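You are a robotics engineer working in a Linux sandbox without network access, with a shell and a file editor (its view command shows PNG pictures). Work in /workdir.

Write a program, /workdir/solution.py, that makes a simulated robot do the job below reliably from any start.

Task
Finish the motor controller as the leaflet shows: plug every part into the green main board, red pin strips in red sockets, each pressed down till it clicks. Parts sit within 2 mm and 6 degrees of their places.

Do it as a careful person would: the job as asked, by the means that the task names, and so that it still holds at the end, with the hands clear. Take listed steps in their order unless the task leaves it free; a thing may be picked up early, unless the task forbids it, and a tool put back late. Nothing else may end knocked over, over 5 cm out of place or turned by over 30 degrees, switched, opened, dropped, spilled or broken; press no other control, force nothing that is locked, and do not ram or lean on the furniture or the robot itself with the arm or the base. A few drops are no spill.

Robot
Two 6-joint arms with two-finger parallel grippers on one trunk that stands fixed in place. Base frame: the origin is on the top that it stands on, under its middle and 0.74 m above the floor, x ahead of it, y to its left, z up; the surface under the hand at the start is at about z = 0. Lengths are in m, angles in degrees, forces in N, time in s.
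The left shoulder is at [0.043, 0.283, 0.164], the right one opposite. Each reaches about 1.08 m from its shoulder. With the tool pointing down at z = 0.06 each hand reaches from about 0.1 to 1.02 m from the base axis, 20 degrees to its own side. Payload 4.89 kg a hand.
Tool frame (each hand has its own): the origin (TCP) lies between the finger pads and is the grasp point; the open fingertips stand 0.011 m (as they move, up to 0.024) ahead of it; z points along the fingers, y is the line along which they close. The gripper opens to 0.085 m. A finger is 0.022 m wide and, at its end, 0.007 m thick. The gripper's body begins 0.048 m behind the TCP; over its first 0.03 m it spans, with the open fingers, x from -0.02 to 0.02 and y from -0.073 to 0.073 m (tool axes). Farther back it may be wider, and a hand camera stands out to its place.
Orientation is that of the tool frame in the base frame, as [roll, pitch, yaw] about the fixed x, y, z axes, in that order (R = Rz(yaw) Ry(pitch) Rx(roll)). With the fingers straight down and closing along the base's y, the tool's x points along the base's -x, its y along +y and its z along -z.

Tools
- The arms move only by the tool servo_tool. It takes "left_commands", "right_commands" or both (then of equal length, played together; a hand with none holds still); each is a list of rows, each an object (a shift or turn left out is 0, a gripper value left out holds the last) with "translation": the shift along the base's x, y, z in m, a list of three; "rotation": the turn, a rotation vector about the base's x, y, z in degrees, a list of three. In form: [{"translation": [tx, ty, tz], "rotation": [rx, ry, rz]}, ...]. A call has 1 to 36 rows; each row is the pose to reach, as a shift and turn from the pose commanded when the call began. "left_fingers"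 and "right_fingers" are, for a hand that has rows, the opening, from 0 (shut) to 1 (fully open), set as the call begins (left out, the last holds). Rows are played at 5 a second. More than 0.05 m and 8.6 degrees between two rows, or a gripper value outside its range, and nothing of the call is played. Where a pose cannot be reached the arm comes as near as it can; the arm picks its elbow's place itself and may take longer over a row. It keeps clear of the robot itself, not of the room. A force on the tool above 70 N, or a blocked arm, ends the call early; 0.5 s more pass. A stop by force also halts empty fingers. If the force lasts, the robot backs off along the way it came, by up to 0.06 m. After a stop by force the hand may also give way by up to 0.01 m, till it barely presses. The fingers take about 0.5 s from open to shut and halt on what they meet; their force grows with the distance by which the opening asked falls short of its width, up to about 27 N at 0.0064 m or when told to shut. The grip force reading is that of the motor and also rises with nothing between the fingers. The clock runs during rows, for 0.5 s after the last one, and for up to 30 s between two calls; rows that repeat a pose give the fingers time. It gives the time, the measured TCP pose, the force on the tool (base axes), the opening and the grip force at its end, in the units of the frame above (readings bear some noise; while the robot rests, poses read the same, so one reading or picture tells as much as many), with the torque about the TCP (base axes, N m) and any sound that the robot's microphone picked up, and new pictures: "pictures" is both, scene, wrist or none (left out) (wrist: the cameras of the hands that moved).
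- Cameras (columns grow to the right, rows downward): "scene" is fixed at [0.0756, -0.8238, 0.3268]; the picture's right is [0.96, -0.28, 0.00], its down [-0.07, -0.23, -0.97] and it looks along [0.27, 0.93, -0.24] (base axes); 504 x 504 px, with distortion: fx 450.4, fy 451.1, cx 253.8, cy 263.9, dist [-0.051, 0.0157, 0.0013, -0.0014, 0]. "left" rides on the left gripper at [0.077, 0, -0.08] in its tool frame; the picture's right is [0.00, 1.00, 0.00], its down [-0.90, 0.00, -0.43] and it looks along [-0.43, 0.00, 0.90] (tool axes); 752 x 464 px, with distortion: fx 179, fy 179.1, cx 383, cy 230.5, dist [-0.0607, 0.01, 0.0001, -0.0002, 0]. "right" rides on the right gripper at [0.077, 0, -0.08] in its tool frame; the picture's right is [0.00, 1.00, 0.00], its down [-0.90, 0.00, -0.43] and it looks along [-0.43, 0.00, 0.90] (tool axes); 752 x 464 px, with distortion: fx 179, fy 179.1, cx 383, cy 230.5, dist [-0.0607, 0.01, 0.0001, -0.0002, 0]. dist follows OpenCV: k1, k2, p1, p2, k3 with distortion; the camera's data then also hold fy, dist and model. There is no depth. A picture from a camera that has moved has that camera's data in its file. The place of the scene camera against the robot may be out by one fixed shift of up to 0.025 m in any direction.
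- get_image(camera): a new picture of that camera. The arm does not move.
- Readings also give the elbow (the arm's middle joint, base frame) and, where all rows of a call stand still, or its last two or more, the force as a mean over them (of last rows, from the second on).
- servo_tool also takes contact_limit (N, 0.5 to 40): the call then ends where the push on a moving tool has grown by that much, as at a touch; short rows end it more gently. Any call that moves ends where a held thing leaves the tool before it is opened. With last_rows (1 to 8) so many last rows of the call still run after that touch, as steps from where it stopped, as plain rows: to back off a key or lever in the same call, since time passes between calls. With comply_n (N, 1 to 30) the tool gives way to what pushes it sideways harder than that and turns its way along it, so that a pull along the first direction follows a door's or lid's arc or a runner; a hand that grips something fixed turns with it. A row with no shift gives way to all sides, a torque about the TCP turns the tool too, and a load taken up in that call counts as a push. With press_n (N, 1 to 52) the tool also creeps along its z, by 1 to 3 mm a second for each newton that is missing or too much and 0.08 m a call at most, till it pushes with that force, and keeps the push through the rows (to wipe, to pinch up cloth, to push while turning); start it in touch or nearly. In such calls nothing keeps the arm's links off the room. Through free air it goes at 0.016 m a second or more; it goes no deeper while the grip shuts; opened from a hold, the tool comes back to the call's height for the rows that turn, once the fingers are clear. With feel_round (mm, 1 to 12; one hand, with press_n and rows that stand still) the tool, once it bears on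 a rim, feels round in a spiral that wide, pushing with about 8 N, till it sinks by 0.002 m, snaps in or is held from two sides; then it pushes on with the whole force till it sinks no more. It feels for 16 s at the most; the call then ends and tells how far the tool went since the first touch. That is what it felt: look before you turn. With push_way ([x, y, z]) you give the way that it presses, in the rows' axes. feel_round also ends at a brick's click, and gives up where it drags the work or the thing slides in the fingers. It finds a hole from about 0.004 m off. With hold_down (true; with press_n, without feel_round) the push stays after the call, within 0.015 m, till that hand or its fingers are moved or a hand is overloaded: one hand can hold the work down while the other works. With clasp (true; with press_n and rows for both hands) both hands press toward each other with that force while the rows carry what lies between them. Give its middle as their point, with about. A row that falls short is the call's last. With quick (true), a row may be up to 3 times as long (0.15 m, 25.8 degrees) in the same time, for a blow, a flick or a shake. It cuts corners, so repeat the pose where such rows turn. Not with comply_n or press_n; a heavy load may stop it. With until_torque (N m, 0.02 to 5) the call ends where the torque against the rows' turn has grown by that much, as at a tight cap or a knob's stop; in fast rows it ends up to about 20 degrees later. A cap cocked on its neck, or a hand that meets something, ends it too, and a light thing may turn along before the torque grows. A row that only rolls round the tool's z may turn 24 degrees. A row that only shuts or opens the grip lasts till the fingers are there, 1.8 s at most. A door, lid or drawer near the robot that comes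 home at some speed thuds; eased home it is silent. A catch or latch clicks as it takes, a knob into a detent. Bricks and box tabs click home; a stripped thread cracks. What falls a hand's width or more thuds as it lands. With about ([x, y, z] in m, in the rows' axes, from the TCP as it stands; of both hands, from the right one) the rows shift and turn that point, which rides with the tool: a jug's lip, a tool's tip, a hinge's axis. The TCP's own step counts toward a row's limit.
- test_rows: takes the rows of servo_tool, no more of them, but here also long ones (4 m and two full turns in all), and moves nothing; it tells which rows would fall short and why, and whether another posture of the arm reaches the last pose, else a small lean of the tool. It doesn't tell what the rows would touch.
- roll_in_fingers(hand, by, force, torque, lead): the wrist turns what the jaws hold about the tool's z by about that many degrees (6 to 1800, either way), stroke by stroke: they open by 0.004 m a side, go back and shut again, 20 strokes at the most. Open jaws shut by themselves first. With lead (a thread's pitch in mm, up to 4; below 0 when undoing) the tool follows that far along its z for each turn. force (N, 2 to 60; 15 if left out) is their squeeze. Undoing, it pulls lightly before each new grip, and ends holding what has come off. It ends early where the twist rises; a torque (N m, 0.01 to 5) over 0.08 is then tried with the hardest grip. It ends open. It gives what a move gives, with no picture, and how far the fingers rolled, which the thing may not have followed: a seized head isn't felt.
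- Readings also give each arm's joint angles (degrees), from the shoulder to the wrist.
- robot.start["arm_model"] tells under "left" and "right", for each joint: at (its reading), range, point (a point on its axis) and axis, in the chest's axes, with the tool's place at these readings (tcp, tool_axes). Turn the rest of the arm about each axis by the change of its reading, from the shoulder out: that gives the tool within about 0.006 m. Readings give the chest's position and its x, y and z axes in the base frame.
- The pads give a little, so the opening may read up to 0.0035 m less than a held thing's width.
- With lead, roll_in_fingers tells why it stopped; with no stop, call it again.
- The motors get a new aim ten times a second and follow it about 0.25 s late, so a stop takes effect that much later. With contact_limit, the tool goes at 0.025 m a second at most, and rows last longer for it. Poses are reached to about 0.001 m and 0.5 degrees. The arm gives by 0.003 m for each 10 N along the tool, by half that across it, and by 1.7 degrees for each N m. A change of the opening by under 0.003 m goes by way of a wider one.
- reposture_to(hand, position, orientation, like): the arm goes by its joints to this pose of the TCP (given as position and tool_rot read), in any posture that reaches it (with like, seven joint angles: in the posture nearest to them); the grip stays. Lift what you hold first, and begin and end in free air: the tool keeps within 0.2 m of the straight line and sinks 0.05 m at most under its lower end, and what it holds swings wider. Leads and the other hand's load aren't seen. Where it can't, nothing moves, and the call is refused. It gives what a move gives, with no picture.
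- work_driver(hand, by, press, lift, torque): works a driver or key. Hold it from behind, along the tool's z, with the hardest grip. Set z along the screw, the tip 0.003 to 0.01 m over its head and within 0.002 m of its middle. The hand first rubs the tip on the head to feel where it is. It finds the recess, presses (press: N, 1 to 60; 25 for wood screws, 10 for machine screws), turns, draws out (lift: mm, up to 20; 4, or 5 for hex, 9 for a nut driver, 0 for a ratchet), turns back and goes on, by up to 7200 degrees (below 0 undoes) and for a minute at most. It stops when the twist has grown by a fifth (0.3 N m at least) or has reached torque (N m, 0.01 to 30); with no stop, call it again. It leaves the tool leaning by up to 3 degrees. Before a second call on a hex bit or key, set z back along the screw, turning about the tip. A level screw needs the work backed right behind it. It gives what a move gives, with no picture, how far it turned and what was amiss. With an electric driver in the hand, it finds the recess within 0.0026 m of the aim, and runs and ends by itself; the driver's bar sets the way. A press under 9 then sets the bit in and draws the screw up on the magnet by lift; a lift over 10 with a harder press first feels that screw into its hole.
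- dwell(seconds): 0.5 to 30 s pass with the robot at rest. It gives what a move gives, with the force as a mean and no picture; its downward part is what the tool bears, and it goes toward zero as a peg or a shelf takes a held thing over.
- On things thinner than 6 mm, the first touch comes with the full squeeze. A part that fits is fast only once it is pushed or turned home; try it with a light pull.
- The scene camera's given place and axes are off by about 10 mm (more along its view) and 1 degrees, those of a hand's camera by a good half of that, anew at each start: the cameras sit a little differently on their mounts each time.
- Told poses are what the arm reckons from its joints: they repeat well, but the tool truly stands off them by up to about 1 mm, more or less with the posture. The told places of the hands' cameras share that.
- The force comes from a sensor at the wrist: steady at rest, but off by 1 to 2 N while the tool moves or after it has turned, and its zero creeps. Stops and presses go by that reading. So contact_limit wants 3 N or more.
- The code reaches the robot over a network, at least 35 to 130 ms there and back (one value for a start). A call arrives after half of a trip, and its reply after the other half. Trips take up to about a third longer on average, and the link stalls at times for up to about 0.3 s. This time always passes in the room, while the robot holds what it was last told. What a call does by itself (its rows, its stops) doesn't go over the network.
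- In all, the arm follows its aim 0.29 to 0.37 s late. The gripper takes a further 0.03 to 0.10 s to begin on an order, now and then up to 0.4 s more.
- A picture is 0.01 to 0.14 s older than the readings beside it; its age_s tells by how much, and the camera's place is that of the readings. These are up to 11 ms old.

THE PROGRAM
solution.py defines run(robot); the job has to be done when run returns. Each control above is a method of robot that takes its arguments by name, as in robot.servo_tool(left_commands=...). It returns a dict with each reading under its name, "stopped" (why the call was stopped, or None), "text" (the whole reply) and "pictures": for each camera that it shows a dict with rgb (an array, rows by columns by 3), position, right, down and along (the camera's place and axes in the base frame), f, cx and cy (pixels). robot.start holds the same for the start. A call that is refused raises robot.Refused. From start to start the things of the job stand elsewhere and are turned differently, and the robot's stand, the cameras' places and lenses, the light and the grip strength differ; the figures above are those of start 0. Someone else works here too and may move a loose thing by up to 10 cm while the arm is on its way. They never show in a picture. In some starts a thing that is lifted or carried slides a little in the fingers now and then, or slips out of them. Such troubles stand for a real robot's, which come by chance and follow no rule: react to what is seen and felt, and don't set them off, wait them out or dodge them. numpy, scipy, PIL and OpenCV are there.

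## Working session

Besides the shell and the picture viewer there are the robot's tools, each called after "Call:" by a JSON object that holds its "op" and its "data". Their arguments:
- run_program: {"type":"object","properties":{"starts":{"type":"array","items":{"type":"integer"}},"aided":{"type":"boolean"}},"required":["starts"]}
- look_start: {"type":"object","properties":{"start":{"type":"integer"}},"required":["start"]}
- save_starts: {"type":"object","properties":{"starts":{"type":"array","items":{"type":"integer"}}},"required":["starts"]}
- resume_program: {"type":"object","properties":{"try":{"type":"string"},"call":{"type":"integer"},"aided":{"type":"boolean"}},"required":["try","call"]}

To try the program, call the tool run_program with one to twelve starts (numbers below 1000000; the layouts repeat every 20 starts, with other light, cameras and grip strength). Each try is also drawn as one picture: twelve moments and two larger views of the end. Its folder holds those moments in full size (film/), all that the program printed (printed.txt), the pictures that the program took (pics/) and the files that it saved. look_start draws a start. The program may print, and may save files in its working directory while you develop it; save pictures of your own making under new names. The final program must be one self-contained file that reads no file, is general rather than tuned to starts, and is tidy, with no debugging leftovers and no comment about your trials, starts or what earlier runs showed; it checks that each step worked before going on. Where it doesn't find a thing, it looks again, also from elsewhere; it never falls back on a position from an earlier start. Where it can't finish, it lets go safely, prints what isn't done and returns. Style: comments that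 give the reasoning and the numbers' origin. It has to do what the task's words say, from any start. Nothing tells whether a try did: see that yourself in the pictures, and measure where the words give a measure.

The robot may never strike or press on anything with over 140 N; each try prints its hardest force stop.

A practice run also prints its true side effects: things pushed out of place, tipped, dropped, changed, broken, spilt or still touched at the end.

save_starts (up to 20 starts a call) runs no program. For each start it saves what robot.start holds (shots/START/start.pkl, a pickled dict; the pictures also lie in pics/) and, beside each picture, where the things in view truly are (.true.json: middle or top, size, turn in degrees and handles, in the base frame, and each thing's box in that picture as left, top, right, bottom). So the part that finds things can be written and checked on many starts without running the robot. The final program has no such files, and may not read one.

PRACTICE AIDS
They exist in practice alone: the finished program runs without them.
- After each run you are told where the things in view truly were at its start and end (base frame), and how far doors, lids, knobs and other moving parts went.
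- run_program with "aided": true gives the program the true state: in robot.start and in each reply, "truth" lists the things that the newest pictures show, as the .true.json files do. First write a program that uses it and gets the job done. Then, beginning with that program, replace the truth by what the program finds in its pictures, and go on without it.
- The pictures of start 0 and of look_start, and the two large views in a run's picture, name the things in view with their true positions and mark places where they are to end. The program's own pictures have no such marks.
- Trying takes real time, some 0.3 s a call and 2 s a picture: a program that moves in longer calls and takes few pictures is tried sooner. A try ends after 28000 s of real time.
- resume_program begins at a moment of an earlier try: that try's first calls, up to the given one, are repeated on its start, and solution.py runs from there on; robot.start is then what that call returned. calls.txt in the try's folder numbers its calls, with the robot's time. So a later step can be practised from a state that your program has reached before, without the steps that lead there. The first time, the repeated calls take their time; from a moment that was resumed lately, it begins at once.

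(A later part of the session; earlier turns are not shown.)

```bash
cd /workdir; cat src/00_head.py src/10_shapes.py src/15_kinds.py src/20_vision.py
```

```text
import copy
import itertools
from collections import Counter
from contextlib import suppress
from dataclasses import dataclass, field
from functools import cache, cached_property, lru_cache

import cv2
import numpy as np
from scipy import ndimage
from scipy.optimize import least_squares
from scipy.spatial import ConvexHull
from scipy.spatial.transform import Rotation
from scipy.stats import theilslopes


# ------------------------------------------------------------------ poses
# Lengths are in mm and angles in degrees; a pose is a 4 x 4 matrix.

def pose(place=(0, 0, 0), axes=np.eye(3)):
    out = np.eye(4)
    out[:3, :3], out[:3, 3] = axes, place
    return out


def shift(x=0.0, y=0.0, z=0.0):
    return pose((x, y, z))


def turn(x=0.0, y=0.0, z=0.0):
    """The turn by a rotation vector."""
    return pose(axes=Rotation.from_rotvec([x, y, z], degrees=True).as_matrix())


def inv(T):
    return pose(-T[:3, 3] @ T[:3, :3], T[:3, :3].T)


def apply(T, points):
    return np.asarray(points, float) @ T[:3, :3].T + T[:3, 3]


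def placed(T, place):
    """The pose with the axes of T at another place."""
    return pose(place, T[:3, :3])


def turn_between(A, B):
    """The rotation vector, in the outer frame, that takes A's axes to B's."""
    return Rotation.from_matrix(B[:3, :3] @ A[:3, :3].T).as_rotvec(degrees=True)


def apart(A, B):
    """Distance and angle between two poses."""
    return np.linalg.norm(A[:3, 3] - B[:3, 3]), np.linalg.norm(turn_between(A, B))


def span(a, b):
    """The distance between two places, seen from above."""
    return np.hypot(a[0] - b[0], a[1] - b[1])


def nudged(T, step):
    """T after a step (shift, rotation vector) in its own axes."""
    return T @ shift(*step[:3]) @ turn(*step[3:])


def step_between(A, B):
    """The step for which nudged(A, step) is B."""
    D = inv(A) @ B
    return np.r_[D[:3, 3], turn_between(np.eye(4), D)]


def swing(a, b):
    """The rotation vector of the least turn that takes direction a to b."""
    axis = np.cross(a, b)
    size = np.linalg.norm(axis)
    return axis / max(size, 1e-9) * np.degrees(np.arctan2(size, np.dot(a, b)))


def heading(T):
    return np.degrees(np.arctan2(T[1, 0], T[0, 0]))


def lean(T):
    """The angle of the pose's z from upright."""
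    return np.degrees(np.arccos(np.clip(T[2, 2], -1, 1)))


def wrap(angle):
    return (angle + 180) % 360 - 180


UP = np.array([0.0, 0.0, 1.0])
DOWN = turn(y=180)      # the tool pointing down, its camera toward the robot


def tool_down(x, y, z, yaw=0.0):
    return shift(x, y, z) @ turn(z=yaw) @ DOWN


# ------------------------------------------------------------------ shapes
# Sizes and colours are those of the kit, as close pictures of it show them.

PAINTS = dict(
    wood=(190, 165, 125), mat=(126, 133, 142), pink=(200, 150, 160), paper=(185, 185, 182), plate=(70, 70, 75),
    green=(50, 125, 75), red=(175, 65, 62), blue=(55, 90, 175), rose=(140, 80, 86), slate=(76, 90, 140),
    purple=(86, 66, 112), navy=(68, 82, 134), fins=(50, 76, 126), black=(60, 60, 63), hole=(58, 50, 50),
    orange=(186, 118, 80), yellow=(180, 156, 66), white=(192, 191, 190), tan=(160, 140, 110),
    steel=(145, 141, 132), gold=(125, 110, 80), ink=(122, 122, 118))
PAINT = {name: number for number, name in enumerate(PAINTS)}
CORNERS = np.array(list(itertools.product((0, 1), repeat=3)))


def block(paint, size, z, at=((0, 0),)):
    """Upright boxes of one size (x, y), or cylinders if the size is one diameter."""
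    half = np.ones(2) * size / 2
    return [(PAINT[paint], np.r_[p - half, z[0]], np.r_[p + half, z[1]], np.isscalar(size))
            for p in np.array(at, float).reshape(-1, 2)]


def grid(xs, ys):
    return list(itertools.product(np.atleast_1d(xs), np.atleast_1d(ys)))


def row(count, pitch=2.54):
    return (np.arange(count) - (count - 1) / 2) * pitch


class Shape:
    """A rigid thing made of painted boxes and cylinders."""

    def __init__(self, *blocks):
        self.solids = sum(blocks, [])
        self.paint, self.low, self.high, self.round = map(np.array, zip(*self.solids))
        self.corners = self.low[:, None] + CORNERS * (self.high - self.low)[:, None]
        self.middle = (self.low.min(0) + self.high.max(0)) / 2
        self.size = self.high.max(0) - self.low.min(0)
        self.hull = self.middle + (CORNERS - 0.5) * self.size

    def moved(self, x, y):
        return [(paint, low + (x, y, 0), high + (x, y, 0), is_round) for paint, low, high, is_round in self.solids]

    @cached_property
    def sides(self):
        """The outward normals of the faces on which it can lie, the largest first."""
        hull = ConvexHull(self.corners.reshape(-1, 3))
        a, b, c = hull.points[hull.simplices.T]
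        return hull.equations[np.argsort(-np.linalg.norm(np.cross(b - a, c - a), axis=1)), :3]

    def foot(self, T):
        """The height of the lowest point."""
        return apply(T, self.corners)[..., 2].min()


# A socket's frame, and that of its part when seated, has the board's axes and
# lies in the middle of the pins, level with the socket's top.
PIN = 6.0                # length of all pins and blades
SOCKET = (-8.1, 0)       # from the green surface to the sockets' top
PRINT = (-0.1, 0.02)     # a mark on a socket's top


def strips_along_y(span):
    return (block("red", (4, 21.7), SOCKET, (-span / 2, 0)) + block("blue", (4, 21.7), SOCKET, (span / 2, 0))
            + block("hole", (1.1, 1.1), PRINT, grid(row(2, span), row(8))))


DRIVER_SOCKET = Shape(strips_along_y(12.7), block("navy", 6, (-8.1, -1.5)), block("steel", 5.8, (-1.5, -1.45)))
PROCESSOR_SOCKET = Shape(block("red", (39.5, 4), SOCKET, (0, 7.62)), block("blue", (39.5, 4), SOCKET, (0, -7.62)),
                         block("hole", (1.1, 1.1), PRINT, grid(row(15), row(2, 15.24))))
RADIO_SOCKET = Shape(strips_along_y(22))
RELAY_SOCKET = Shape(block("black", (3.9, 9.3), SOCKET, grid(row(2, 12.7), 0)))
FUSE_SOCKET = Shape(block("black", (17.8, 3.9), SOCKET))
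BUZZER_SOCKET = Shape(block("black", (3.9, 3.9), SOCKET, grid(row(2, 7.6), 0)))
TERMINAL_SOCKET = Shape(block("orange", (20.8, 8.6), SOCKET), block("hole", (18.2, 6), PRINT))
MOTOR_PLUG = Shape(block("white", (12, 6), (-8.1, -1.5)), block("tan", (10, 4), (-1.6, -1.48)))


def pin_strips(size, red_at, pins):
    """A red and a blue strip with their pins below and the solder dots above."""
    return (block("rose", size, (0, 4.2), red_at) + block("slate", size, (0, 4.2), np.negative(red_at))
            + block("gold", (0.6, 0.6), (-PIN, 0), pins) + block("white", (0.8, 0.8), (4.2, 4.7), pins))


def fuse(paint, first_digit):
    return Shape(block(paint, (18.3, 3.8), (0, 10.8)), block(paint, (19.1, 5.1), (10.8, 12.5)),
                 block("steel", (5.2, 0.7), (-PIN, 0), grid(row(2, 9.5), 0)),
                 block("paper", (first_digit, 3.4), (12.4, 12.52), (-1.5, 0)),
                 block("paper", (0.9, 3.4), (12.4, 12.52), grid((0.7, 2.4), 0)))


DRIVER = Shape(
    pin_strips((2.7, 20.3), (-6.35, 0), grid(row(2, 12.7), row(8))), block("purple", (15.5, 20.2), (2.5, 4.1)),
    block("white", (3.7, 3.7), (4.1, 5.8), (0, -7.6)),
    block("fins", (9, 9), (4.1, 6.8), (0, 1.55)), block("fins", (1.1, 9), (6.8, 15), grid(row(4, 2.63), 1.55)))
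PROCESSOR = Shape(
    pin_strips((38.1, 2.7), (0, 7.62), grid(row(15), row(2, 15.24))), block("navy", (43.3, 17.8), (2.5, 4.1)),
    block("steel", (8.9, 7.7), (4.1, 7.9), (-19.1, 0)), block("black", (7.5, 7.5), (4.1, 5.1), (1.9, 0)),
    block("paper", (3.8, 4.5), (4.1, 5.5), (13, 0)))
RADIO = Shape(
    pin_strips((2.7, 20.3), (-11, 0), grid(row(2, 22), row(8))), block("black", (24.6, 24), (2.5, 4.1)),
    block("steel", (15.8, 13.4), (4.1, 7.1), (0, -4.2)),
    block("white", (0.9, 6.2), (4.1, 4.15), grid(row(7, 2) - 0.7, 8.2)),       # the aerial's meander
    block("white", (1.1, 0.9), (4.1, 4.15), grid(row(4, 4) + 0.3, 5.55) + grid(row(3, 4) + 0.3, 10.85)))
RELAY = Shape(
    block("black", (22.7, 15.5), (0, 25)), block("gold", (0.8, 6.3), (-PIN, 0), grid(row(2, 12.6), 0)),
    block("ink", (15, 3.6), (24.9, 25.02), (0, 2.2)), block("ink", (17.5, 2.6), (24.9, 25.02), (0, -2.3)))
BUZZER = Shape(block("white", 14, (0, 11)), block("hole", 2.2, (10.9, 11.02)),
               block("steel", (0.7, 0.7), (-PIN, 0), grid(row(2, 7.6), 0)))
TERMINAL = Shape(block("orange", (20.9, 13), (0, 15.7)), block("orange", (17.3, 5), (-PIN, 0)),
                 block("hole", (3.4, 4.6), (15.6, 15.72), grid(row(4, 5.08), 0.55)),
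                 block("steel", (3.4, 0.1), (8, 11.4), grid(row(4, 5.08), -6.5)))

MAT_TOP = 8.0            # heights above the table
SOCKET_TOP = 33.1
BOARD_PLATES = Shape(block("plate", (200, 144), (MAT_TOP - SOCKET_TOP, -19)), block("green", (180, 124), (-9.7, -8.1)))
MOTOR_PLUGS = grid(row(4, 40), 52)


def holder(x, y, size, slot=(1, 1), slots_at=()):
    return Shape(block("pink", size, (MAT_TOP, 26.5), (x, y)), block("hole", slot, (26, 26.52), grid(np.add(x, slots_at), y)))


# The mat's frame lies on the table; its pink holders are part of it.
HOLDERS = [*(holder(x, 75, (9.5, 16)) for x in (-304, -251, -198, -145)),
           holder(-250, 0, (30, 12)), holder(-165, 0, (18.5, 16)),
           holder(170, 70, (20.5, 16), (1.8, 7.4), row(2, 12.6)), holder(245, 70, (25, 16), (18, 6), 0),
           holder(170, 0, (21, 16), (15.5, 1.6), 0), holder(245, 0, (21, 16), (15.5, 1.6), 0),
           holder(205, -70, (15.5, 16), (1.7, 1.7), row(2, 7.6))]
MAT = Shape(block("mat", (680, 340), (0, MAT_TOP)), block("paper", (102, 16), (MAT_TOP, MAT_TOP + 0.1), (-280, -155)),
            *(holder.solids for holder in HOLDERS))
TABLE = Shape(block("wood", (1080, 620), (-30, 0), (0, 20)))       # as far round the mat as a part may get
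LEAFLET = Shape(block("paper", (310, 424), (-8, 0), (155, 0)))     # x runs up the slope from the foot
LEAFLET_SLOPE = 60
TRUNK = Shape(block("plate", 156, (0, 20), grid(60, row(2, 840))),      # the arms' feet, shoulders and the post
              block("plate", 126, (0, 230), grid(60, row(2, 840))), block("plate", 110, (0, 700)))


def tip_depth(opening):
    """How far the fingertips stand ahead of the TCP: 11 mm when open, 24 when shut, on an arc between."""
    return np.sqrt(57.5 ** 2 - (opening / 2 - 5.5) ** 2) - 33


@lru_cache(64)
def hand_shape(opening, play=0.0):
    """The hand in the tool frame, with the room that each finger sweeps when it opens by play."""
    tip, inner, outer = tip_depth(opening), opening / 2, opening / 2 + play

    def pair(width, y0, y1, z):
        return block("black", (width, y1 - y0), z, grid(0, row(2, y0 + y1)))

    return Shape(pair(22, inner, outer + 7.5, (tip - 44, tip)),                    # pads
                 pair(18, inner + 7, outer + 12.5, (tip - 44, tip - 6)),           # their backs
                 pair(30, inner + 1, outer + 34, (tip - 62, tip - 40)),            # knuckles
                 pair(40, min(inner + 1, 12), 73, (-84, tip - 58)),                # links
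                 block("black", (40, 88), (-110, -48)),                            # palm
                 block("black", 78, (-290, -107)),                                 # body and wrist
                 block("black", (30, 36), (-130, -91), (-42, 0)),                  # cable box
                 block("black", (70, 40), (-136, -88), (72, 0)))                   # camera and bracket


@dataclass(eq=False)
class Kind:
    """One kind of part."""
    name: str
    shape: Shape
    socket: Shape
    places: list             # of its sockets on the board
    handles: list            # the blocks by which it may be gripped, the widest first
    unease: tuple            # what a grip across its x, and one across its y, takes off a plan's score
    hides_yaw: bool = False  # whether only a look from the side tells for sure how it is turned
    reversible: bool = False  # whether it is the same after half a turn
    tippy: bool = False      # whether it falls over if let go beside its holes
    slack: float = 1.3       # it stands farther off than this only if a pin is beside its hole


FUSE_HANDLE = block("black", (18.8, 4.4), (0, 12.5))

# In the leaflet's order.
KINDS = [
    Kind("stepper driver", DRIVER, DRIVER_SOCKET, grid(row(4, 40), 33),
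         block("black", (15.5, 20.3), (0, 4.2)) + block("black", (9, 9), (6.5, 15), (0, 1.55)), (0, 0.6)),
    Kind("processor board", PROCESSOR, PROCESSOR_SOCKET, [(-48, -5)], block("black", (45.2, 17.8), (0, 4.2), (-1, 0)), (2.5, 0)),
    Kind("radio module", RADIO, RADIO_SOCKET, [(14, -5)], block("black", (24.6, 24), (0, 4.2)), (0, 0.6)),
    Kind("relay", RELAY, RELAY_SOCKET, [(60, -5)], block("black", (23, 15.6), (0, 25)), (0, 0.3)),
    Kind("red blade fuse", fuse("red", 1.1), FUSE_SOCKET, [(-58, -42)], FUSE_HANDLE, (0.6, 0),
         reversible=True, tippy=True),
    Kind("yellow blade fuse", fuse("yellow", 1.7), FUSE_SOCKET, [(-16, -42)], FUSE_HANDLE, (0.6, 0),
         reversible=True, tippy=True),
    Kind("buzzer", BUZZER, BUZZER_SOCKET, [(17, -42)], block("black", 14, (0, 11)), (0, 0),
         hides_yaw=True, reversible=True, tippy=True, slack=0.8),
    Kind("terminal block", TERMINAL, TERMINAL_SOCKET, [(50, -42)], block("black", (20.9, 13), (0, 15.7)), (0, 0.6), hides_yaw=True)]


# ------------------------------------------------------------------ pictures

# Colours are compared as brightness and two colour differences. Glare and shade
# change mainly the brightness, so that counts for less.
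TINT = np.array([[0.2, 0.2, 0.2], [0.8, -0.8, 0.0], [-0.4, -0.4, 0.8]], np.float32) / 255
PAINT_TINTS = np.array(list(PAINTS.values()), np.float32) @ TINT.T
BLUR = 0.6               # px, the cameras' usual softness
LIGHT = (0.4, 1.1)       # how much darker or brighter than its paint a thing may look, glare aside
SHADE = (0.2, 1.1)       # the same between the fingers
SIDE_LIGHT = 0.55        # the light comes from above; upright faces get this much of it
RAYS = 3                 # rays along each side of a pixel when a shape is drawn


def blurred(image, sigma):
    return cv2.GaussianBlur(image, (0, 0), sigma, borderType=cv2.BORDER_REPLICATE).reshape(image.shape)


@dataclass
class Camera:
    """What the program learns about a hand's camera."""
    mount: np.ndarray = field(default_factory=pose)               # its true pose in its told one
    gain: np.ndarray = field(default_factory=lambda: np.ones(3))  # undoes the colour cast


class View:
    """One picture, with the hands (shape, pose) that may hide things in it."""

    def __init__(self, picture, camera, hands):
        self.rgb, self.camera, self.hands = picture["rgb"], camera, hands
        axes = np.array([picture["right"], picture["down"], picture["along"]]).T
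        self.told = pose(np.array(picture["position"]) * 1000, Rotation.from_matrix(axes).as_matrix())
        self.focal = np.array([picture["f"], picture.get("fy", picture["f"])])
        self.centre = np.array([picture["cx"], picture["cy"]])
        self.lens = picture.get("dist", np.zeros(5))
        self.size = np.array(self.rgb.shape[1::-1])

    @property
    def pose(self):
        return self.told @ self.camera.mount

    @cached_property
    def free(self):
        """1 where no hand is in the way."""
        free = Window(self, (0, 0), self.size, 1).draw(self.hands)[1] < 0
        return cv2.erode(free.astype(np.uint8), np.ones((7, 7)))

    def masked(self, thing):
        """The same view, with one more thing in the way."""
        view = copy.copy(self)
        view.hands = self.hands + [thing]
        return view

    def distance(self, point):
        """From the camera to the point; infinite if the picture doesn't show it."""
        u, v = spot = self.pixels(point).astype(int)
        shown = (spot > 10).all() and (spot < self.size - 10).all() and self.free[v, u]
        return np.linalg.norm(point - self.pose[:3, 3]) if shown else np.inf

    def radial(self, r2):
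        k1, k2, _, _, k3 = self.lens
        return 1 + r2 * (k1 + r2 * (k2 + r2 * k3))

    def tangential(self, flat):
        p = np.array([self.lens[3], self.lens[2]])
        return 2 * flat * (flat @ p)[..., None] + p * (flat ** 2).sum(-1, keepdims=True)

    def lens_pixels(self, points):
        """Pixels of points given in the camera's frame."""
        flat = points[..., :2] / np.maximum(points[..., 2:], 1.0)
        r2 = (flat ** 2).sum(-1, keepdims=True)
        flat = flat / np.sqrt(np.maximum(r2 / 25, 1))     # far outside, the lens formula no longer holds
        return (flat * self.radial(np.minimum(r2, 9)) + self.tangential(flat)) * self.focal + self.centre

    def pixels(self, points):
        return self.lens_pixels(apply(inv(self.pose), points))

    def rays(self, pixels):
        """Directions in the camera's frame, with z = 1."""
        true = np.linspace(0, 3, 300)
        stretch = self.radial(true ** 2)
        seen = (pixels - self.centre) / self.focal
        seen = seen - self.tangential(seen)
        flat = seen / np.interp(np.linalg.norm(seen, axis=-1), np.maximum.accumulate(true * stretch), stretch)[..., None]
        return np.concatenate([flat, np.ones_like(flat[..., :1])], -1).astype(np.float32)

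    def on_level(self, pixels, height):
        """Where the pixels' rays meet a level plane."""
        T = self.pose
        rays = self.rays(pixels) @ T[:3, :3].T
        return T[:3, 3] + rays * (height - T[2, 3]) / np.minimum(rays[..., 2:], -1e-3)

    def tints(self, rgb):
        return (rgb * self.camera.gain).astype(np.float32) @ TINT.T


class Window:
    """A rectangle of a picture into which shapes are drawn by casting rays."""

    def __init__(self, view, low, high, fine):
        self.view, self.fine = view, fine
        self.low = np.clip(np.floor(low), 0, view.size - 4).astype(int)
        self.high = np.clip(np.ceil(high), self.low + 4, view.size).astype(int)
        self.width, self.height = self.high - self.low
        self.area = np.s_[self.low[1]:self.high[1], self.low[0]:self.high[0]]
        v, u = np.mgrid[:self.height * fine, :self.width * fine]
        # The rays stand on a skewed grid, so that upright edges are resolved finer than their spacing.
        du, dv = (v % fine + 0.5) / fine, 1 - (u % fine + 0.5) / fine
        self.rays = view.rays(np.stack([u + du, v + dv], -1) / fine - 0.5 + self.low)
        self.pixel = (v // fine) * self.width + u // fine

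    def draw(self, things):
        """Per ray the depth and the face (3 * paint + its normal's axis, or -1) of the nearest thing."""
        depth = np.full(self.pixel.shape, np.inf, np.float32)
        face = np.full(self.pixel.shape, -1)
        for shape, T in things:
            M = inv(self.view.pose) @ T
            spots = (self.view.lens_pixels(apply(M, shape.corners)) - self.low + 0.5) * self.fine
            slack = 1 + 0.06 * np.ptp(spots, axis=1).max(1, keepdims=True)      # the lens bends long edges
            starts = np.clip(spots.min(1) - slack, 0, depth.shape[::-1]).astype(int)
            ends = np.clip(spots.max(1) + slack, 0, depth.shape[::-1]).astype(int)
            shown = np.flatnonzero((ends > starts).all(1))
            if not len(shown):
                continue
            eye = inv(M)[:3, 3]
            rays = np.tensordot(M[:3, :3].T.astype(np.float32), self.rays, (1, 2))
            slowness = 1 / np.where(rays == 0, np.float32(1e-9), rays)
            lows = (shape.low - eye).astype(np.float32)[..., None, None]
            highs = (shape.high - eye).astype(np.float32)[..., None, None]
            for i in shown:
                box = np.s_[..., starts[i, 1]:ends[i, 1], starts[i, 0]:ends[i, 0]]
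                a, b = lows[i] * slowness[box], highs[i] * slowness[box]
                enter, leave = np.minimum(a, b), np.maximum(a, b)
                if shape.round[i]:
                    flat, middle = rays[box][:2], (lows[i] + highs[i])[:2] / 2
                    norm = (flat ** 2).sum(0) + 1e-12
                    nearest = (flat * middle).sum(0) / norm
                    inside = (highs[i, 0] - middle[0]) ** 2 - ((flat * nearest - middle) ** 2).sum(0)
                    chord = np.sign(inside) * np.sqrt(np.abs(inside) / norm)
                    enter[:2], leave[:2] = nearest - chord, nearest + chord
                near = enter.max(0)
                hit = (near < leave.min(0)) & (near < depth[box]) & (near > 0)
                side = near == enter[1]
                if shape.round[i]:       # of a lying cylinder the lit top counts as one face, the flanks as another
                    top = np.abs(np.tensordot(T[2, :2], flat * near - middle, 1)) > 0.75 * (highs[i, 0] - middle[0])
                    side = top == (abs(T[2, 1]) > abs(T[2, 0]))
                np.copyto(depth[box], near, where=hit)
                np.copyto(face[box], 3 * shape.paint[i] + np.where(near == enter[2], 2, side), where=hit)
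        return depth, face

    def shares(self, face, blur):
        """The faces that show, and the share of each in each pixel."""
        drawn = face >= 0
        faces = np.flatnonzero(np.bincount(face[drawn], minlength=1) + (not drawn.any()))
        slots = self.pixel[drawn] * len(faces) + np.searchsorted(faces, face[drawn])
        count = np.bincount(slots, minlength=self.height * self.width * len(faces))
        return faces, blurred(count.reshape(self.height, self.width, -1).astype(np.float32) / self.fine ** 2, blur)

    def shrunk(self, image):
        return cv2.resize(image.astype(np.float32), (self.width, self.height), interpolation=cv2.INTER_AREA)


def face_tints(faces, T):
    """The colours to expect of a shape's faces."""
    return PAINT_TINTS[faces // 3] * (SIDE_LIGHT + (1 - SIDE_LIGHT) * np.abs(T[2, faces % 3, None])).astype(np.float32)


class Patch(Window):
    """The piece of a picture round one shape, explained as that shape in front of a background.

    The background is the known things around, each face in a colour of its own, plus a smooth
    field for shade and glare. All colours are solved for, so the light need not be known.
    """

    def __init__(self, view, shape, T, around=(), margin=6, fine=RAYS, light=LIGHT):
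        spots = view.pixels(apply(T, shape.corners.reshape(-1, 3)))
        low, high = spots.min(0) - margin, spots.max(0) + margin + 1
        super().__init__(view, low, high, fine)
        self.shape, self.light = shape, light
        self.seen = view.tints(view.rgb[self.area])
        self.level = np.median(self.seen, axis=(0, 1))
        self.mid_rays = self.shrunk(self.rays)
        self.behind, face = self.draw(around)
        self.behind[face // 3 == PAINT["mat"]] = np.inf
        self.fields = self.smooth_fields()
        self.ground = np.dstack([self.shares(face, BLUR)[1], self.fields])
        depth, face = self.draw([(shape, T)])
        self.usable = blurred(self.shrunk(self.draw(view.hands)[0] < depth), 0.8) < 0.1
        cover = self.shrunk(face >= 0)
        in_frame = ((spots > 0) & (spots < view.size)).all(1).mean()
        self.shown = in_frame * (cover * self.usable).sum() / (cover.sum() + 1)

    def smooth_fields(self):
        """Tent functions some 12 px apart, too broad to mimic a part."""
        def tents(length):
            count = min(length // 12, 5) + 2
            return np.maximum(0, 1 - np.abs(np.linspace(0, count - 1, length)[:, None] - np.arange(count)))
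        fields = tents(self.height)[:, None, :, None] * tents(self.width)[None, :, None, :]
        return fields.reshape(self.height, self.width, -1).astype(np.float32)

    def explain(self, seen, basis, expected, hold):
        """The colours with which the basis images add up to the picture; hold ties them to those expected."""
        usable = weight = self.usable.ravel().astype(np.float32)
        for _ in range(2):
            weighted = basis.T * weight
            gram = weighted @ basis + hold.T[:, :, None] * np.eye(len(hold))
            colours = np.linalg.solve(gram, (weighted @ seen + hold * expected).T[..., None])[..., 0].T.astype(np.float32)
            error = seen - basis @ colours
            size = np.sqrt(1 + (error ** 2).sum(1) / OUTLIER ** 2)
            used, weight = weight, usable / size
        misfit = 2 * OUTLIER ** 2 * usable @ (size - 1) + (hold * (colours - expected) ** 2).sum()
        return misfit, colours, error, used, gram

    @cached_property
    def empty_misfit(self):
        """The misfit of the background alone."""
        basis = blurred(self.ground, 0.7).reshape(-1, self.ground.shape[-1])
        nothing = np.zeros((basis.shape[1], 3))
        return self.explain(blurred(self.seen, 0.7).reshape(-1, 3) - self.level, basis, nothing, nothing + 0.3)[0]

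    def likeness(self, T):
        """The share of what stands out from the background that the shape at T accounts for."""
        return 1 - self.compare(T, 0.7, 0.3)[0] / (self.empty_misfit + 1e-9)

    def compare(self, T, soften=0.0, firm=1.0):
        """The misfit of pose T and the normal equations for a better one.

        soften (px) blurs both sides, which widens the pull; firm is how much the paints' own colours count.
        """
        blur = np.hypot(BLUR, soften)
        depth, face = self.draw([(self.shape, T)])
        face[depth > self.behind + 2] = -1
        faces, shares = self.shares(face, blur)
        n, cover = len(faces), shares.sum(-1, keepdims=True)
        seen, ground = (blurred(self.seen, soften), blurred(self.ground, soften)) if soften else (self.seen, self.ground)
        # Steel mirrors what is over it, be that a lamp or the black hand, so the smooth field holds there too.
        mirror = shares[..., faces // 3 == PAINT["steel"]].sum(-1, keepdims=True)
        basis = np.dstack([shares, (1 - cover) * ground])
        smooth = slice(-self.fields.shape[2], None)
        basis[..., smooth] += mirror * self.fields
        basis = basis.reshape(cover.size, -1)
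        tints = face_tints(faces, T)
        plain = shares @ tints
        inner = plain * (cover - mirror) ** 3 * self.usable[..., None]
        light = np.clip((inner * seen * cover).sum() / ((inner * plain).sum() + 1e-9), *self.light)
        expected = np.zeros((basis.shape[1], 3))
        glare = (inner * (seen * cover - light * plain))[..., 0].sum() / (inner[..., 0].sum() + 1e-9)
        expected[:n] = light * tints + (0.75 * max(glare, 0), 0, 0) - self.level
        hold = np.full(expected.shape, 0.3)
        hold[:n] += firm * shares[self.usable].sum(0)[:, None] * [0.15, 0.7, 0.7]
        misfit, colours, error, weight, gram = self.explain(seen.reshape(-1, 3) - self.level, basis, expected, hold)

        # How the picture changes with each of the six small steps of the pose.
        M = inv(self.view.pose) @ T
        drawn = face >= 0
        reach = (blurred(self.shrunk(np.where(drawn, depth, 0)), blur + 0.5) + 1e-4 * M[2, 3]) / (
            blurred(self.shrunk(drawn), blur + 0.5) + 1e-4)
        points = apply(inv(M), self.mid_rays * reach[..., None]).reshape(-1, 3)
        front, back = shares @ colours[:n] + mirror * (self.fields @ colours[smooth]), ground @ colours[n:]
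        slopes = [(np.gradient(cover, axis=a) * back - np.gradient(front, axis=a)).reshape(-1, 3) for a in (1, 0)]
        spacing = np.array([np.diff(self.mid_rays[..., :2], axis=a).mean((0, 1)) for a in (1, 0)])
        along = (M[:2, :3] - self.mid_rays.reshape(-1, 3)[:, :2, None] * M[2, :3]) / reach.reshape(-1, 1, 1)
        flow = np.concatenate([along, np.radians(np.cross(points[:, None], along))], -1)
        change = (np.stack(slopes, -1) @ np.linalg.inv(spacing).T @ flow).astype(np.float32).transpose(1, 0, 2)
        mixed = (basis.T * weight) @ change
        stiffness = sum((c.T * weight) @ c - m.T @ np.linalg.solve(g, m) for c, m, g in zip(change, mixed, gram))
        pull = np.einsum("cpk,pc->k", change, error * weight[:, None])
        self.model = (basis @ colours + self.level).reshape(self.seen.shape)
        return misfit, stiffness, pull


OUTLIER = 0.04           # a colour error beyond this (10 grey levels) counts less and less
NOISE = 0.08             # colour error of a pixel, set high because neighbours share theirs


@dataclass
class Fit:
    pose: np.ndarray
    misfit: float
    sureness: np.ndarray     # inverse covariance of a step from the pose


def refine(patches, T, spread, prior=None, soften=0.0, firm=1.0, rounds=6, frame=None):
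    """Gauss-Newton fit of one pose to patches; spread is the doubt about the prior along its own or a frame's axes."""
    prior = T if prior is None else prior
    axes = np.eye(6) if frame is None else np.kron(np.eye(2), (inv(prior) @ frame)[:3, :3])
    spring = axes / np.square(spread) @ axes.T
    for _ in range(rounds):
        misfit, stiffness, pull = map(sum, zip(*(p.compare(T, soften, firm) for p in patches)))
        sureness = stiffness / NOISE ** 2 + spring
        step = np.linalg.solve(sureness, pull / NOISE ** 2 + spring @ step_between(T, prior))
        T = nudged(T, step / max(1, np.abs(step / [3, 3, 3, 10, 10, 10]).max()))
        if step @ stiffness @ step < NOISE ** 2 * 0.3:
            break
    return Fit(T, misfit, sureness)
```

```bash
cd /workdir; cat src/30_scene.py src/35_parts.py
```

```text
# ------------------------------------------------------------------ board, mat and leaflet

BENCH = np.array([[20, -660], [720, 660]])       # corners (x, y) of the area in which things are looked for


def top_view(views, height, cell):
    """The bench from above (rows along x, columns along y), each cell from the nearest free view."""
    points = np.stack(np.meshgrid(*(np.arange(a, b, cell) for a, b in BENCH.T), height, indexing="ij"), -1)[:, :, 0]
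    image, nearest = np.full(points.shape, PAINT_TINTS[PAINT["mat"]]), np.full(points.shape[:2], np.inf)
    for view in views:
        spots = view.pixels(points).astype(np.float32)
        distance = np.linalg.norm(points - view.pose[:3, 3], axis=-1)
        better = (distance < nearest) & (cv2.remap(view.free, spots, None, cv2.INTER_NEAREST) > 0)
        rgb = cv2.remap(blurred(view.rgb, cell / 3), spots, None, cv2.INTER_LINEAR, borderMode=cv2.BORDER_REPLICATE)
        image[better], nearest[better] = view.tints(rgb[better]), distance[better]
    return image


def match_plan(image, cell, shape, yaws, near=None, within=20):
    """Where the shape's plan fits a top view best: x, y and yaw."""
    order = np.argsort(shape.high[:, 2])
    best = (-np.inf,)
    for yaw in yaws:
        T = turn(z=yaw)
        half = np.ceil(np.abs(T[:2, :2]) @ shape.size[:2] / 2 / cell).astype(int)
        plan = np.zeros((*(2 * half + 1) * 4, 4), np.float32)
        for i in order:
            outline = (apply(T, shape.corners[i, [0, 2, 6, 4]])[:, :2] / cell + half) * 4 + 1.5
            cv2.fillConvexPoly(plan, np.rint(outline[:, ::-1]).astype(np.int32), [*PAINT_TINTS[shape.paint[i]].tolist(), 1])
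        plan = cv2.resize(plan, None, fx=0.25, fy=0.25, interpolation=cv2.INTER_AREA)
        plan = plan[..., :3] - plan[..., 3:] * plan[..., :3].sum((0, 1)) / plan[..., 3].sum()
        scores = cv2.matchTemplate(image, plan, cv2.TM_CCORR)
        places = BENCH[0] + (np.indices(scores.shape).reshape(2, -1).T + half) * cell
        scores = scores.ravel() if near is None else np.where((abs(places - near) < within).all(1), scores.ravel(), -np.inf)
        best = max(best, (scores.max(), *places[scores.argmax()], yaw))
    return best[1:]


@dataclass(eq=False)
class Site:
    """One socket of the board."""
    kind: Kind
    place: tuple
    filled: bool = False     # its part stands in it
    done: bool = False       # and was felt to be all the way down

    def solids(self, filled):
        return self.kind.socket.moved(*self.place) + (self.kind.shape.moved(*self.place) if filled else [])


def fit_marks(views, marks, T, spread, least=4):
    """The pose that lays the marks on the pictures, from a guess within a few mm; None if they aren't there."""
    for soften, margin, fine in ((2.0, 10, 1), (1.0, 6, 2), (0.0, 4, RAYS)):
        patches = [Patch(min(views, key=lambda view: view.distance(apply(T, mark.middle))), mark, T, (), margin, fine)
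                   for mark in marks]
        patches = [patch for patch in patches if patch.shown > 0.8]
        if len(patches) < least:
            return None
        T = refine(patches, T, spread, soften=soften, firm=0.03 + soften / 2).pose
    return T if np.median([patch.likeness(T) for patch in patches]) > 0.15 else None


class Board:
    def __init__(self):
        self.sites = [Site(kind, place) for kind in KINDS for place in kind.places]
        self.pose = None

    def landmarks(self, without=None):
        return ([Shape(site.solids(site.filled and site is not without)) for site in self.sites]
                + [Shape(MOTOR_PLUG.moved(*at)) for at in MOTOR_PLUGS])

    def shape(self, without=None):
        return Shape(BOARD_PLATES.solids, *(mark.solids for mark in self.landmarks(without)))

    def seat(self, site):
        return self.pose @ shift(*site.place)

    def search(self, views):
        """The board's rough pose, wherever it lies in these views."""
        image = top_view(views, SOCKET_TOP - 8, 5)
        # Each cell votes for or against green, whatever its brightness; one that no view shows abstains.
        greenness = -(image @ np.float32([0, 1, 0.7])) / (image[..., 0] + 0.05)
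        votes = np.clip(greenness / 0.1 - 1, -1, 1) * (image != PAINT_TINTS[PAINT["mat"]]).any(-1)
        outline = Shape(block("mat", (210, 154), (0, 1)), block("green", (180, 124), (1, 2)))
        contrast = PAINT_TINTS[PAINT["green"]] - PAINT_TINTS[PAINT["mat"]]
        *near, yaw = match_plan(votes[..., None] * contrast, 5, outline, range(0, 180, 3))
        # The green oblong gives the yaw but for a half turn; the sockets, seen without the green, settle that.
        image = top_view(views, SOCKET_TOP, 2.5)
        yaws = np.add.outer([yaw, yaw + 180], row(5, 1.5)).ravel()
        x, y, yaw = match_plan(image - blurred(image, 3), 2.5, self.shape(), yaws, near)
        return shift(x, y, SOCKET_TOP) @ turn(z=yaw)

    def fit(self, view, T):
        """Its pose near T, given that it lies level on the mat."""
        level = shift(*T[:2, 3], SOCKET_TOP) @ turn(z=heading(T))
        return fit_marks([view], self.landmarks(), level, (10, 10, 0.5, 0.1, 0.1, 5), 3)


def search_mat(views):
    """The mat lies across the bench, either way round; the hue of its holders tells its rough pose."""
    image = top_view(views, 22, 4) * np.float32([0, 1, 1])
    x, y, yaw = match_plan(image - blurred(image, 5), 4, MAT, np.add.outer([-90, 90], row(21, 1.5)).ravel())
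    return shift(x, y) @ turn(z=yaw)


def fit_mat(views, T):
    return fit_marks(views, HOLDERS, T, (10, 10, 0.01, 0.001, 0.001, 3))


def find_leaflet(views, mat):
    """The leaflet stands behind the mat, facing the robot; its foot is where wood gives way to paper."""
    edge = Shape(block("wood", (16, 460), (-1, 0)), block("paper", (8, 420), (0, 1), (4, 0)))
    image = top_view(views, 2, 2) * np.float32([0.5, 1, 1])
    x, y, yaw = match_plan(image, 2, edge, row(21, 1), mat[:2, 3] + (245, 0), (65, 160))
    return shift(x, y) @ turn(z=yaw) @ turn(y=-LEAFLET_SLOPE)


def fit_mount(camera, sightings):
    """Sets the camera's mount from the board's pose in views from several sides; returns the board's pose."""
    seen = [(view.told, inv(view.pose) @ T) for view, T in sightings]
    first = sightings[0][1]

    def errors(x):
        mount, board = nudged(pose(), x[:6]), nudged(first, x[6:])
        # Told places are off by about 0.5 mm from posture to posture; mounts by some 6 mm and 0.5 degrees.
        rows = [step_between(board, told @ mount @ M) / np.repeat([0.5, 0.1], 3) for told, M in seen]
        return np.r_[np.ravel(rows), x[:6] / np.repeat([6, 0.5], 3), (board[2, 3] - SOCKET_TOP) / 0.4]

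    solution = least_squares(errors, np.zeros(12), loss="soft_l1", f_scale=2)
    camera.mount = nudged(pose(), solution.x[:6])
    camera.res = solution.fun
    return nudged(first, solution.x[6:])


def calibrate(camera, views, board):
    """Learns the camera's mount, roughly and then finely; returns the board's pose, or None if the views don't show it."""
    def sightings():
        poses = [fit_marks([view], board.landmarks(), board.search([view]), (10, 10, 8, 1, 1, 5)) for view in views]
        return [(view, T) for view, T in zip(views, poses) if T is not None]

    for depth in (0, 15, -15, 30, -30):      # a camera is off most along its view; the search bears some 10 mm of that
        camera.mount = shift(z=depth)
        if len(rough := sightings()) > 1:
            fit_mount(camera, rough)
            if len(fine := sightings()) > 2:
                return fit_mount(camera, fine)
    camera.mount = pose()
    return None


def balance_brightness(view):
    """Sets the camera's gain roughly: mat and table, which fill most of the picture, are of middling brightness."""
    view.camera.gain = np.full(3, 128 / max(np.median(view.rgb[view.free > 0]), 1))
    return view


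def balance_colours(camera, views, things):
    """Sets the camera's gain so that the mat has its own colour."""
    mat = [view.rgb[(Window(view, (0, 0), view.size, 1).draw(things)[1] // 3 == PAINT["mat"]) & (view.free > 0)]
           for view in views if view.camera is camera]
    camera.gain = PAINTS["mat"] / np.median(np.vstack(mat), axis=0)


# ------------------------------------------------------------------ loose parts

GROUNDS = [3 * PAINT[name] + 2 for name in ("wood", "mat", "plate", "green")]     # faces that parts may lie on
PART_HEIGHT = 7          # of a loose part's middle above the ground, roughly
ODD = 0.07               # colour difference from the ground beyond grain and soft shadows


class Sight:
    """A view beside what it would show without the loose parts: each pixel's nearest known colour."""

    def __init__(self, view, things):
        self.view, self.things = view, things
        face = Window(view, (0, 0), view.size, 1).draw(things)[1]
        rgb = blurred(view.rgb, 0.8).astype(np.float32)
        green = (face == 3 * PAINT["green"] + 2) & (view.free > 0)
        if green.any():      # The board is glossy; what is brighter than the rest of it and wider than a part is glare.
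            board = cv2.morphologyEx(green.astype(np.uint8), cv2.MORPH_CLOSE, np.ones((31, 31)))[..., None]
            broad = cv2.morphologyEx(cv2.medianBlur(view.rgb, 9), cv2.MORPH_OPEN, np.ones((23, 23)))
            rgb = np.maximum(rgb - board * np.maximum(broad - np.percentile(rgb[green], 30, axis=0), 0), 0.3 * rgb)
        self.seen = seen = view.tints(rgb)
        self.bare = seen.copy()
        self.odd = np.where((face >= 0) & (view.free > 0), np.float32(9), np.float32(0))
        for number in np.unique(face[face >= 0]):
            region = (face == number).astype(np.uint8)
            near = np.nonzero(cv2.dilate(region, np.ones((5, 5))))
            inner = cv2.erode(region, np.ones((5, 5)))[1::4, 1::4, None].astype(np.float32)
            if number in GROUNDS and inner.sum() > 30:
                tint, light, trust = self.ground(inner)[near], (0.85, 1.0), 1.0
            else:
                tint, light, trust = PAINT_TINTS[number // 3], (0.25, 1.5), 0.6
            gain = np.clip((seen[near] * tint).sum(-1) / (tint * tint).sum(-1), *light)
            gap = trust * (seen[near] - gain[:, None] * tint)
            size = np.linalg.norm(gap, axis=1)
            self.bare[near] = np.where((size < self.odd[near])[:, None], seen[near] - gap, self.bare[near])
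            self.odd[near] = np.minimum(self.odd[near], size)

    def ground(self, region):
        """A broad face's own colour: its local mean, with less and less regard to what differs from it."""
        small = self.seen[1::4, 1::4]
        usual = ground = np.median(small[region[..., 0] > 0], axis=0)
        for width in (18, 10, 7):
            weight = region / (1 + ((small - ground) ** 2).sum(-1, keepdims=True) / 0.04 ** 2) ** 2
            ground = (blurred(weight * small, width) + 1e-4 * usual) / (blurred(weight, width) + 1e-4)
        return cv2.resize(ground, self.seen.shape[1::-1])

    @cached_property
    def blobs(self):
        """Place and steepness of the ray for each odd area, or for each piece of one too big for a part."""
        mask = cv2.morphologyEx((self.odd > ODD).astype(np.uint8), cv2.MORPH_CLOSE, np.ones((3, 3)))
        labels = cv2.connectedComponents(cv2.morphologyEx(mask, cv2.MORPH_OPEN, np.ones((4, 4))))[1]
        blobs = []
        for v, u in ndimage.value_indices(labels, ignore_value=0).values():
            spots = np.c_[u, v]
            height = ground_height(self.things, self.view.on_level(spots.mean(0), SOCKET_TOP)) + PART_HEIGHT
            place, *sides = self.view.on_level(spots.mean(0) + [[0, 0], [1, 0], [0, 1]], height)
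            ray = self.view.pose[:3, 3] - place
            steep = ray[2] / np.linalg.norm(ray)
            area = len(spots) * np.linalg.norm(np.cross(*(sides - place))) * steep
            # A fuse shows 45 square mm at the least, the processor board 800 at the most.
            if 45 < area < 4000 and steep > 0.6:
                blobs.append((place, steep))
                if area > 900:
                    along = spots @ np.linalg.eigh(np.cov(spots.T))[1][:, 1]
                    for piece in np.array_split(spots[np.argsort(along)], int(area / 450)):
                        blobs.append((self.view.on_level(piece.mean(0), height), steep))
        return blobs

    def spot(self, place):
        """Where this view shows what another has at the place; they differ if it lies higher than supposed."""
        nearest = min((at for at, _ in self.blobs), key=lambda at: span(at, place), default=place)
        return nearest if span(nearest, place) < 20 else place


def ground_height(things, place):
    """The height of the highest broad face under a place."""
    heights = [0.0]
    for shape, T in things:
        at = apply(inv(T), place)[:2]
        under = (shape.low[:, :2] < at).all(1) & (at < shape.high[:, :2]).all(1) & np.isin(3 * shape.paint + 2, GROUNDS)
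        heights += list(shape.high[under, 2] + T[2, 3])
    return max(heights)


def crossing(views, points):
    """The point nearest to the rays from each view through its point."""
    across, eyes = [], []
    for view, point in zip(views, points):
        ray = point - view.pose[:3, 3]
        across.append(np.eye(3) - np.outer(ray, ray) / (ray @ ray) * 0.999)
        eyes.append(across[-1] @ point)
    return np.linalg.solve(sum(across), sum(eyes))


@dataclass(eq=False)
class Hint:
    """A place at which something seems to lie."""
    place: np.ndarray
    odds: np.ndarray         # how well each kind suits it

    def promise(self, kind):
        own = self.odds[KINDS.index(kind)]
        return own * (max(own, 0) / self.odds.max()) ** 8


@dataclass(eq=False)
class Lump:
    """A part that lies loose."""
    kind: Kind
    pose: np.ndarray
    likeness: float = 1.0

    @property
    def place(self):
        return apply(self.pose, self.kind.shape.middle)

    def enters(self, seat):
        """Whether its pins are in that socket already; if it has clicked in, a pull would lift the board."""
        T = inv(seat) @ self.pose
        return span(T[:3, 3], (0, 0)) < 2.2 and abs(T[2, 3]) < 4 and lean(T) < 15 and (
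            abs(heading(T)) < 20 or self.kind.reversible or self.kind.hides_yaw)


class Album:
    """Small pictures of every kind of part from all sides, to tell roughly what lies somewhere and how."""
    CELL, SIDE, COUNT = 2.0, 26, 200     # mm a cell; cells that span the longest part; sides about 14 degrees apart

    def __init__(self):
        i = np.arange(self.COUNT)
        self.turns = [turn(x=x) @ turn(z=z) for x, z in zip(np.degrees(np.arccos(1 - (2 * i + 1) / self.COUNT)), 137.508 * i)]
        middle, far = (self.SIDE - 1) / 2, 170
        blank = dict(rgb=np.zeros((self.SIDE, self.SIDE, 3)), position=(0, 0, -far / 1000), right=(1, 0, 0),
                     down=(0, 1, 0), along=(0, 0, 1), f=far / self.CELL, cx=middle, cy=middle)
        window = Window(View(blank, Camera(), ()), (0, 0), (self.SIDE, self.SIDE), RAYS)
        pictures, covers = [], []
        for kind in KINDS:
            for R in self.turns:
                faces, shares = window.shares(window.draw([(kind.shape, R @ shift(*-kind.shape.middle))])[1], 0.7)
                lit = np.where(faces % 3 == np.abs(R[2, :3]).argmax(), np.float32(1), np.float32(SIDE_LIGHT))
                pictures.append((shares * lit @ PAINT_TINTS[faces // 3]).ravel())
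                covers.append(shares.sum(-1).ravel())
        self.covers, self.pictures = np.array(covers), np.array(pictures)
        self.covered = self.pictures * self.covers.repeat(3, 1)
        self.power = (self.pictures ** 2).sum(1, keepdims=True)

    def match(self, sight, place, play):
        """Tries all pictures in all turns within so many cells of a place.

        Returns by how much each (kind, try) lessens the squared colour error, and what gives a try's pose.
        """
        facing = shift(*place) @ turn(*swing(UP, place - sight.view.pose[:3, 3]))
        planes = [facing @ turn(z=z) for z in range(0, 360, 15)]
        cells = row(self.SIDE + 2 * play, self.CELL)
        flat = np.stack(np.meshgrid(cells, cells, 0), -1)[:, :, 0]
        spots = sight.view.pixels(np.vstack([apply(plane, flat) for plane in planes])).astype(np.float32)
        seen, bare = (blurred(cv2.remap(image, spots, None, cv2.INTER_LINEAR, borderMode=cv2.BORDER_REPLICATE), 0.5)
                      for image in (sight.seen, sight.bare))
        # Most of what is merely darker than the ground is taken for shadow.
        bare *= 0.35 + 0.65 * np.clip((seen * bare).sum(-1) / ((bare * bare).sum(-1) + 1e-6), 0.5, 1)[..., None]
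        tries = list(itertools.product(range(len(planes)), range(2 * play + 1), range(2 * play + 1)))

        def crops(image):
            return np.array([image[k * len(cells) + v:][:self.SIDE, u:u + self.SIDE].ravel() for k, v, u in tries]).T

        # With a part the place shows light * picture + (1 - cover) * bare; the light is solved for.
        common = self.pictures @ crops(seen - bare) + self.covered @ crops(bare)
        light = np.clip(common / self.power, 0.65, 1.4)
        gains = (light * (2 * common - light * self.power) - 2 * self.covers @ crops(((seen - bare) * bare).sum(-1))
                 - self.covers ** 2 @ crops((bare ** 2).sum(-1)))

        def pose_of(kind, number):
            k, v, u = tries[number % len(tries)]
            return (planes[k] @ shift((u - play) * self.CELL, (v - play) * self.CELL)
                    @ self.turns[number // len(tries)] @ shift(*-kind.shape.middle))

        return gains.reshape(len(KINDS), -1), pose_of

    def hints(self, sights, wanted):
        """What seems to lie at wanted places, each thing as the clearest look shows it; the clearest first."""
        found = [(Hint(place, self.match(sight, place, 1)[0].max(1)), steep)
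                 for sight in sights for place, steep in sight.blobs if wanted(place)]
        hints = []
        for hint, steep in sorted(found, key=lambda pair: -pair[0].odds.max() * pair[1] ** 2):
            if hint.odds.max() > 0.03 and all(span(hint.place, other.place) > 12 for other in hints):
                hints.append(hint)
        return hints

    def guesses(self, sights, place, things, wanted):
        """The likeliest kinds and poses of what lies near a place, the wanted kind among them."""
        matches = [(sight.view, *self.match(sight, sight.spot(place), 3)) for sight in sights]
        odds = np.array([gains.max(1) / max(gains.max(), 0.03) for _, gains, _ in matches])
        out = []
        for k in {*np.argsort(-odds.sum(0))[:2], *odds.argmax(1), KINDS.index(wanted)}:
            kind, middle = KINDS[k], KINDS[k].shape.middle
            pair = [matches[i] for i in np.argsort(-odds[:, k])[:2]]
            centre = crossing([view for view, _, _ in pair],
                              [apply(pose_of(kind, gains[k].argmax()), middle) for _, gains, pose_of in pair])
            poses = []
            for view, gains, pose_of in pair:
                enough = len(poses) + 5 + 2 * (kind is wanted)
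                best = np.argpartition(-gains[k], 300)[:300]
                for number in best[np.argsort(-gains[k, best])]:
                    T = pose_of(kind, number)
                    if len(poses) < enough and all(np.trace(T[:3, :3].T @ other[:3, :3]) < 2.6 for other in poses):
                        poses.append(T)
                        # Along its ray, a guess lies where the views agree or where it rests on the ground.
                        at = apply(T, middle)
                        ray = (at - view.pose[:3, 3]) / (at[2] - view.pose[2, 3])
                        rises = [ground_height(things, at) - kind.shape.foot(T), centre[2] - at[2]]
                        out += [(kind, shift(*ray * rise) @ T) for rise in rises[:1 + (3 < rises[1] - rises[0] < 40)]]
        return out

    def identify(self, sights, place, things, wanted):
        """What lies near a place and exactly how, from close views."""
        guesses = self.guesses(sights, place, things, wanted)
        for soften, fine, rounds, keep in ((1.2, 1, 3, 8), (0.7, 2, 5, 2), (0.3, RAYS, 5, 1)):
            # All guesses are judged on the same pixels.
            frame = Shape([(0, corner, corner, False) for kind, T in guesses for corner in apply(T, kind.shape.hull)])
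            patches = [Patch(sight.view, frame, pose(), things, 3, fine) for sight in sights]
            fits = []
            for kind, T in guesses:
                for patch in patches:
                    patch.shape = kind.shape
                fits.append((kind, refine(patches, T, (6, 6, 6, 30, 30, 30), soften=soften, firm=0.3, rounds=rounds)))
            fits.sort(key=lambda pair: pair[1].misfit * (1 + 0.1 * max(0, buried(pair[0], pair[1].pose, things) - 1.5)))
            guesses = [(kind, fit.pose) for kind, fit in fits[:keep]]
            if keep > 1:
                guesses += [(kind, flat) for kind, T in guesses[:keep // 2]
                            for flat in itertools.islice(resting(kind, T, things, 35), 1)]
            if keep == 2:
                guesses += [(guesses[0][0], twin) for twin in twins(*guesses[0])]
        kind, T = guesses[0]
        likeness = np.median([Patch(sight.view, kind.shape, T, things).likeness(T) for sight in sights])
        return Lump(kind, settled(kind, T, things), likeness)


def buried(kind, T, things):
    """How deep this pose would have the part in the ground, at the least."""
    return min(ground_height(things, corner) for corner in apply(T, kind.shape.hull)) - kind.shape.foot(T)


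def resting(kind, T, things, within):
    """The poses, within an angle of T, in which the part lies flat on the ground; the steadiest first."""
    middle = apply(T, kind.shape.middle)
    for side in kind.shape.sides @ T[:3, :3].T:
        if -side[2] > np.cos(np.radians(within)):
            flat = shift(*middle) @ turn(*swing(side, -UP)) @ shift(*-middle) @ T
            yield shift(z=ground_height(things, middle) - kind.shape.foot(flat)) @ flat


def settled(kind, T, things):
    """A pose that nearly has the part lie flat on the ground, made exact."""
    return next((flat for flat in resting(kind, T, things, 8) if abs(apply(flat - T, kind.shape.middle)[2]) < 2), T)


def locate(view, kind, guess, things, frame, spread, light=LIGHT):
    """A part's pose near a guess, from one view, and its likeness there."""
    T = guess
    for soften, margin, fine in ((1.5, 10, 1), (0.3, 5, RAYS)):
        patch = Patch(view, kind.shape, T, things, margin, fine, light)
        T = refine([patch], T, spread, guess, soften, 0.03 + soften / 5, frame=frame).pose
    return T, patch.likeness(T)


def drift(view, kind, guess, seen, steady):
    """How far a part's middle is from the guess. One view hardly tells distance, so it's taken to be none along steady."""
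    was, now = (apply(T, kind.shape.middle) for T in (guess, seen))
    ray = now - view.pose[:3, 3]
    return now - was - ray * ((now - was) @ steady) / (ray @ steady)


def colours_at(view, points):
    spots = view.pixels(points).astype(np.float32)
    return view.tints(cv2.remap(view.rgb, spots, None, cv2.INTER_LINEAR))


def read_pins(shows, behind):
    """The buzzer's true pose in its supposed one (None if no pins show), and whether the last side views bear it out.

    The pins are two thin streaks that the view of what is behind them lacks. Their spacing tells the yaw,
    and their wandering from view to view how far the buzzer sits toward the camera.
    """
    yaws, across, steps = np.arange(-90, 90), row(201, 0.1), np.arange(-30, 31)     # the grip is known to 3 mm
    scores, facings = [], []
    for view, T in shows:
        x, y, _ = apply(inv(T), view.pose[:3, 3])
        facings.append(np.degrees(np.arctan2(y, x)))
        strip = apply(T @ turn(z=facings[-1]), np.stack(np.meshgrid(0, across, np.linspace(-4.3, -2.3, 9)), -1)[:, 0])
        profile = colours_at(view, strip) - colours_at(behind, strip)
        streaks = np.linalg.norm(np.median(profile - ndimage.median_filter(profile, (35, 1, 1)), axis=1), axis=1)
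        angles = np.radians(yaws - facings[-1])[:, None]
        pins = np.max([np.exp(-(across - r * np.sin(angles) / (1 - r * np.cos(angles) / np.hypot(x, y))) ** 2 / 0.3)
                       for r in row(2, 7.6)], axis=0)
        slid = np.array([np.roll(streaks, -step) for step in steps]) / (np.linalg.norm(streaks) + 1e-9)
        scores.append(pins @ slid.T / np.linalg.norm(pins, axis=1, keepdims=True))
    agreement = np.max(scores, axis=2)       # by view and yaw
    k = agreement.sum(0).argmax()
    if agreement[:, k].mean() < 0.58:        # mere grain correlates by 0.5
        return None, True
    middle = facings[len(facings) // 2]
    wander = 0.1 * steps[np.argmax(scores, axis=2)[:, k]]
    toward = theilslopes(wander, np.sin(np.radians(middle - np.array(facings))))[0]
    dissent = (agreement.max(1) - agreement[:, k])[-2:].sum()
    return turn(z=middle) @ shift(toward) @ turn(z=yaws[k] - middle), dissent < 0.2


def read_holes(shows):
    """No turn or half a turn, by whether the terminal block's grey wire holes show on the side that faces the camera."""
    view, T = shows[len(shows) // 2]
    side = np.sign(apply(inv(T), view.pose[:3, 3])[1])
    face = np.stack(np.meshgrid(row(40, 0.3), 6.5 * side, np.linspace(6.5, 13, 20)), -1)[0]
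    orange = np.linalg.norm(colours_at(view, apply(T, face))[..., 1:], axis=-1)
    holes = (orange < 0.5 * np.percentile(orange, 80)).mean() > 0.12     # they make up a third of that band
    return turn(z=0 if holes == (side < 0) else 180)


def twins(kind, T):
    """The other poses in which the part's body fills the same room: half a turn away, or rolled if it is round."""
    shape = kind.shape
    body = shift(*np.average(shape.low + shape.high, 0, np.prod(shape.high - shape.low, 1)) / 2)
    rolls = range(0, 180, 30) if shape.round[0] else (0, 180)
    return [T @ body @ turn(x=flip) @ turn(z=roll) @ inv(body) for flip, roll in grid((0, 180), rolls)[1:]]
```

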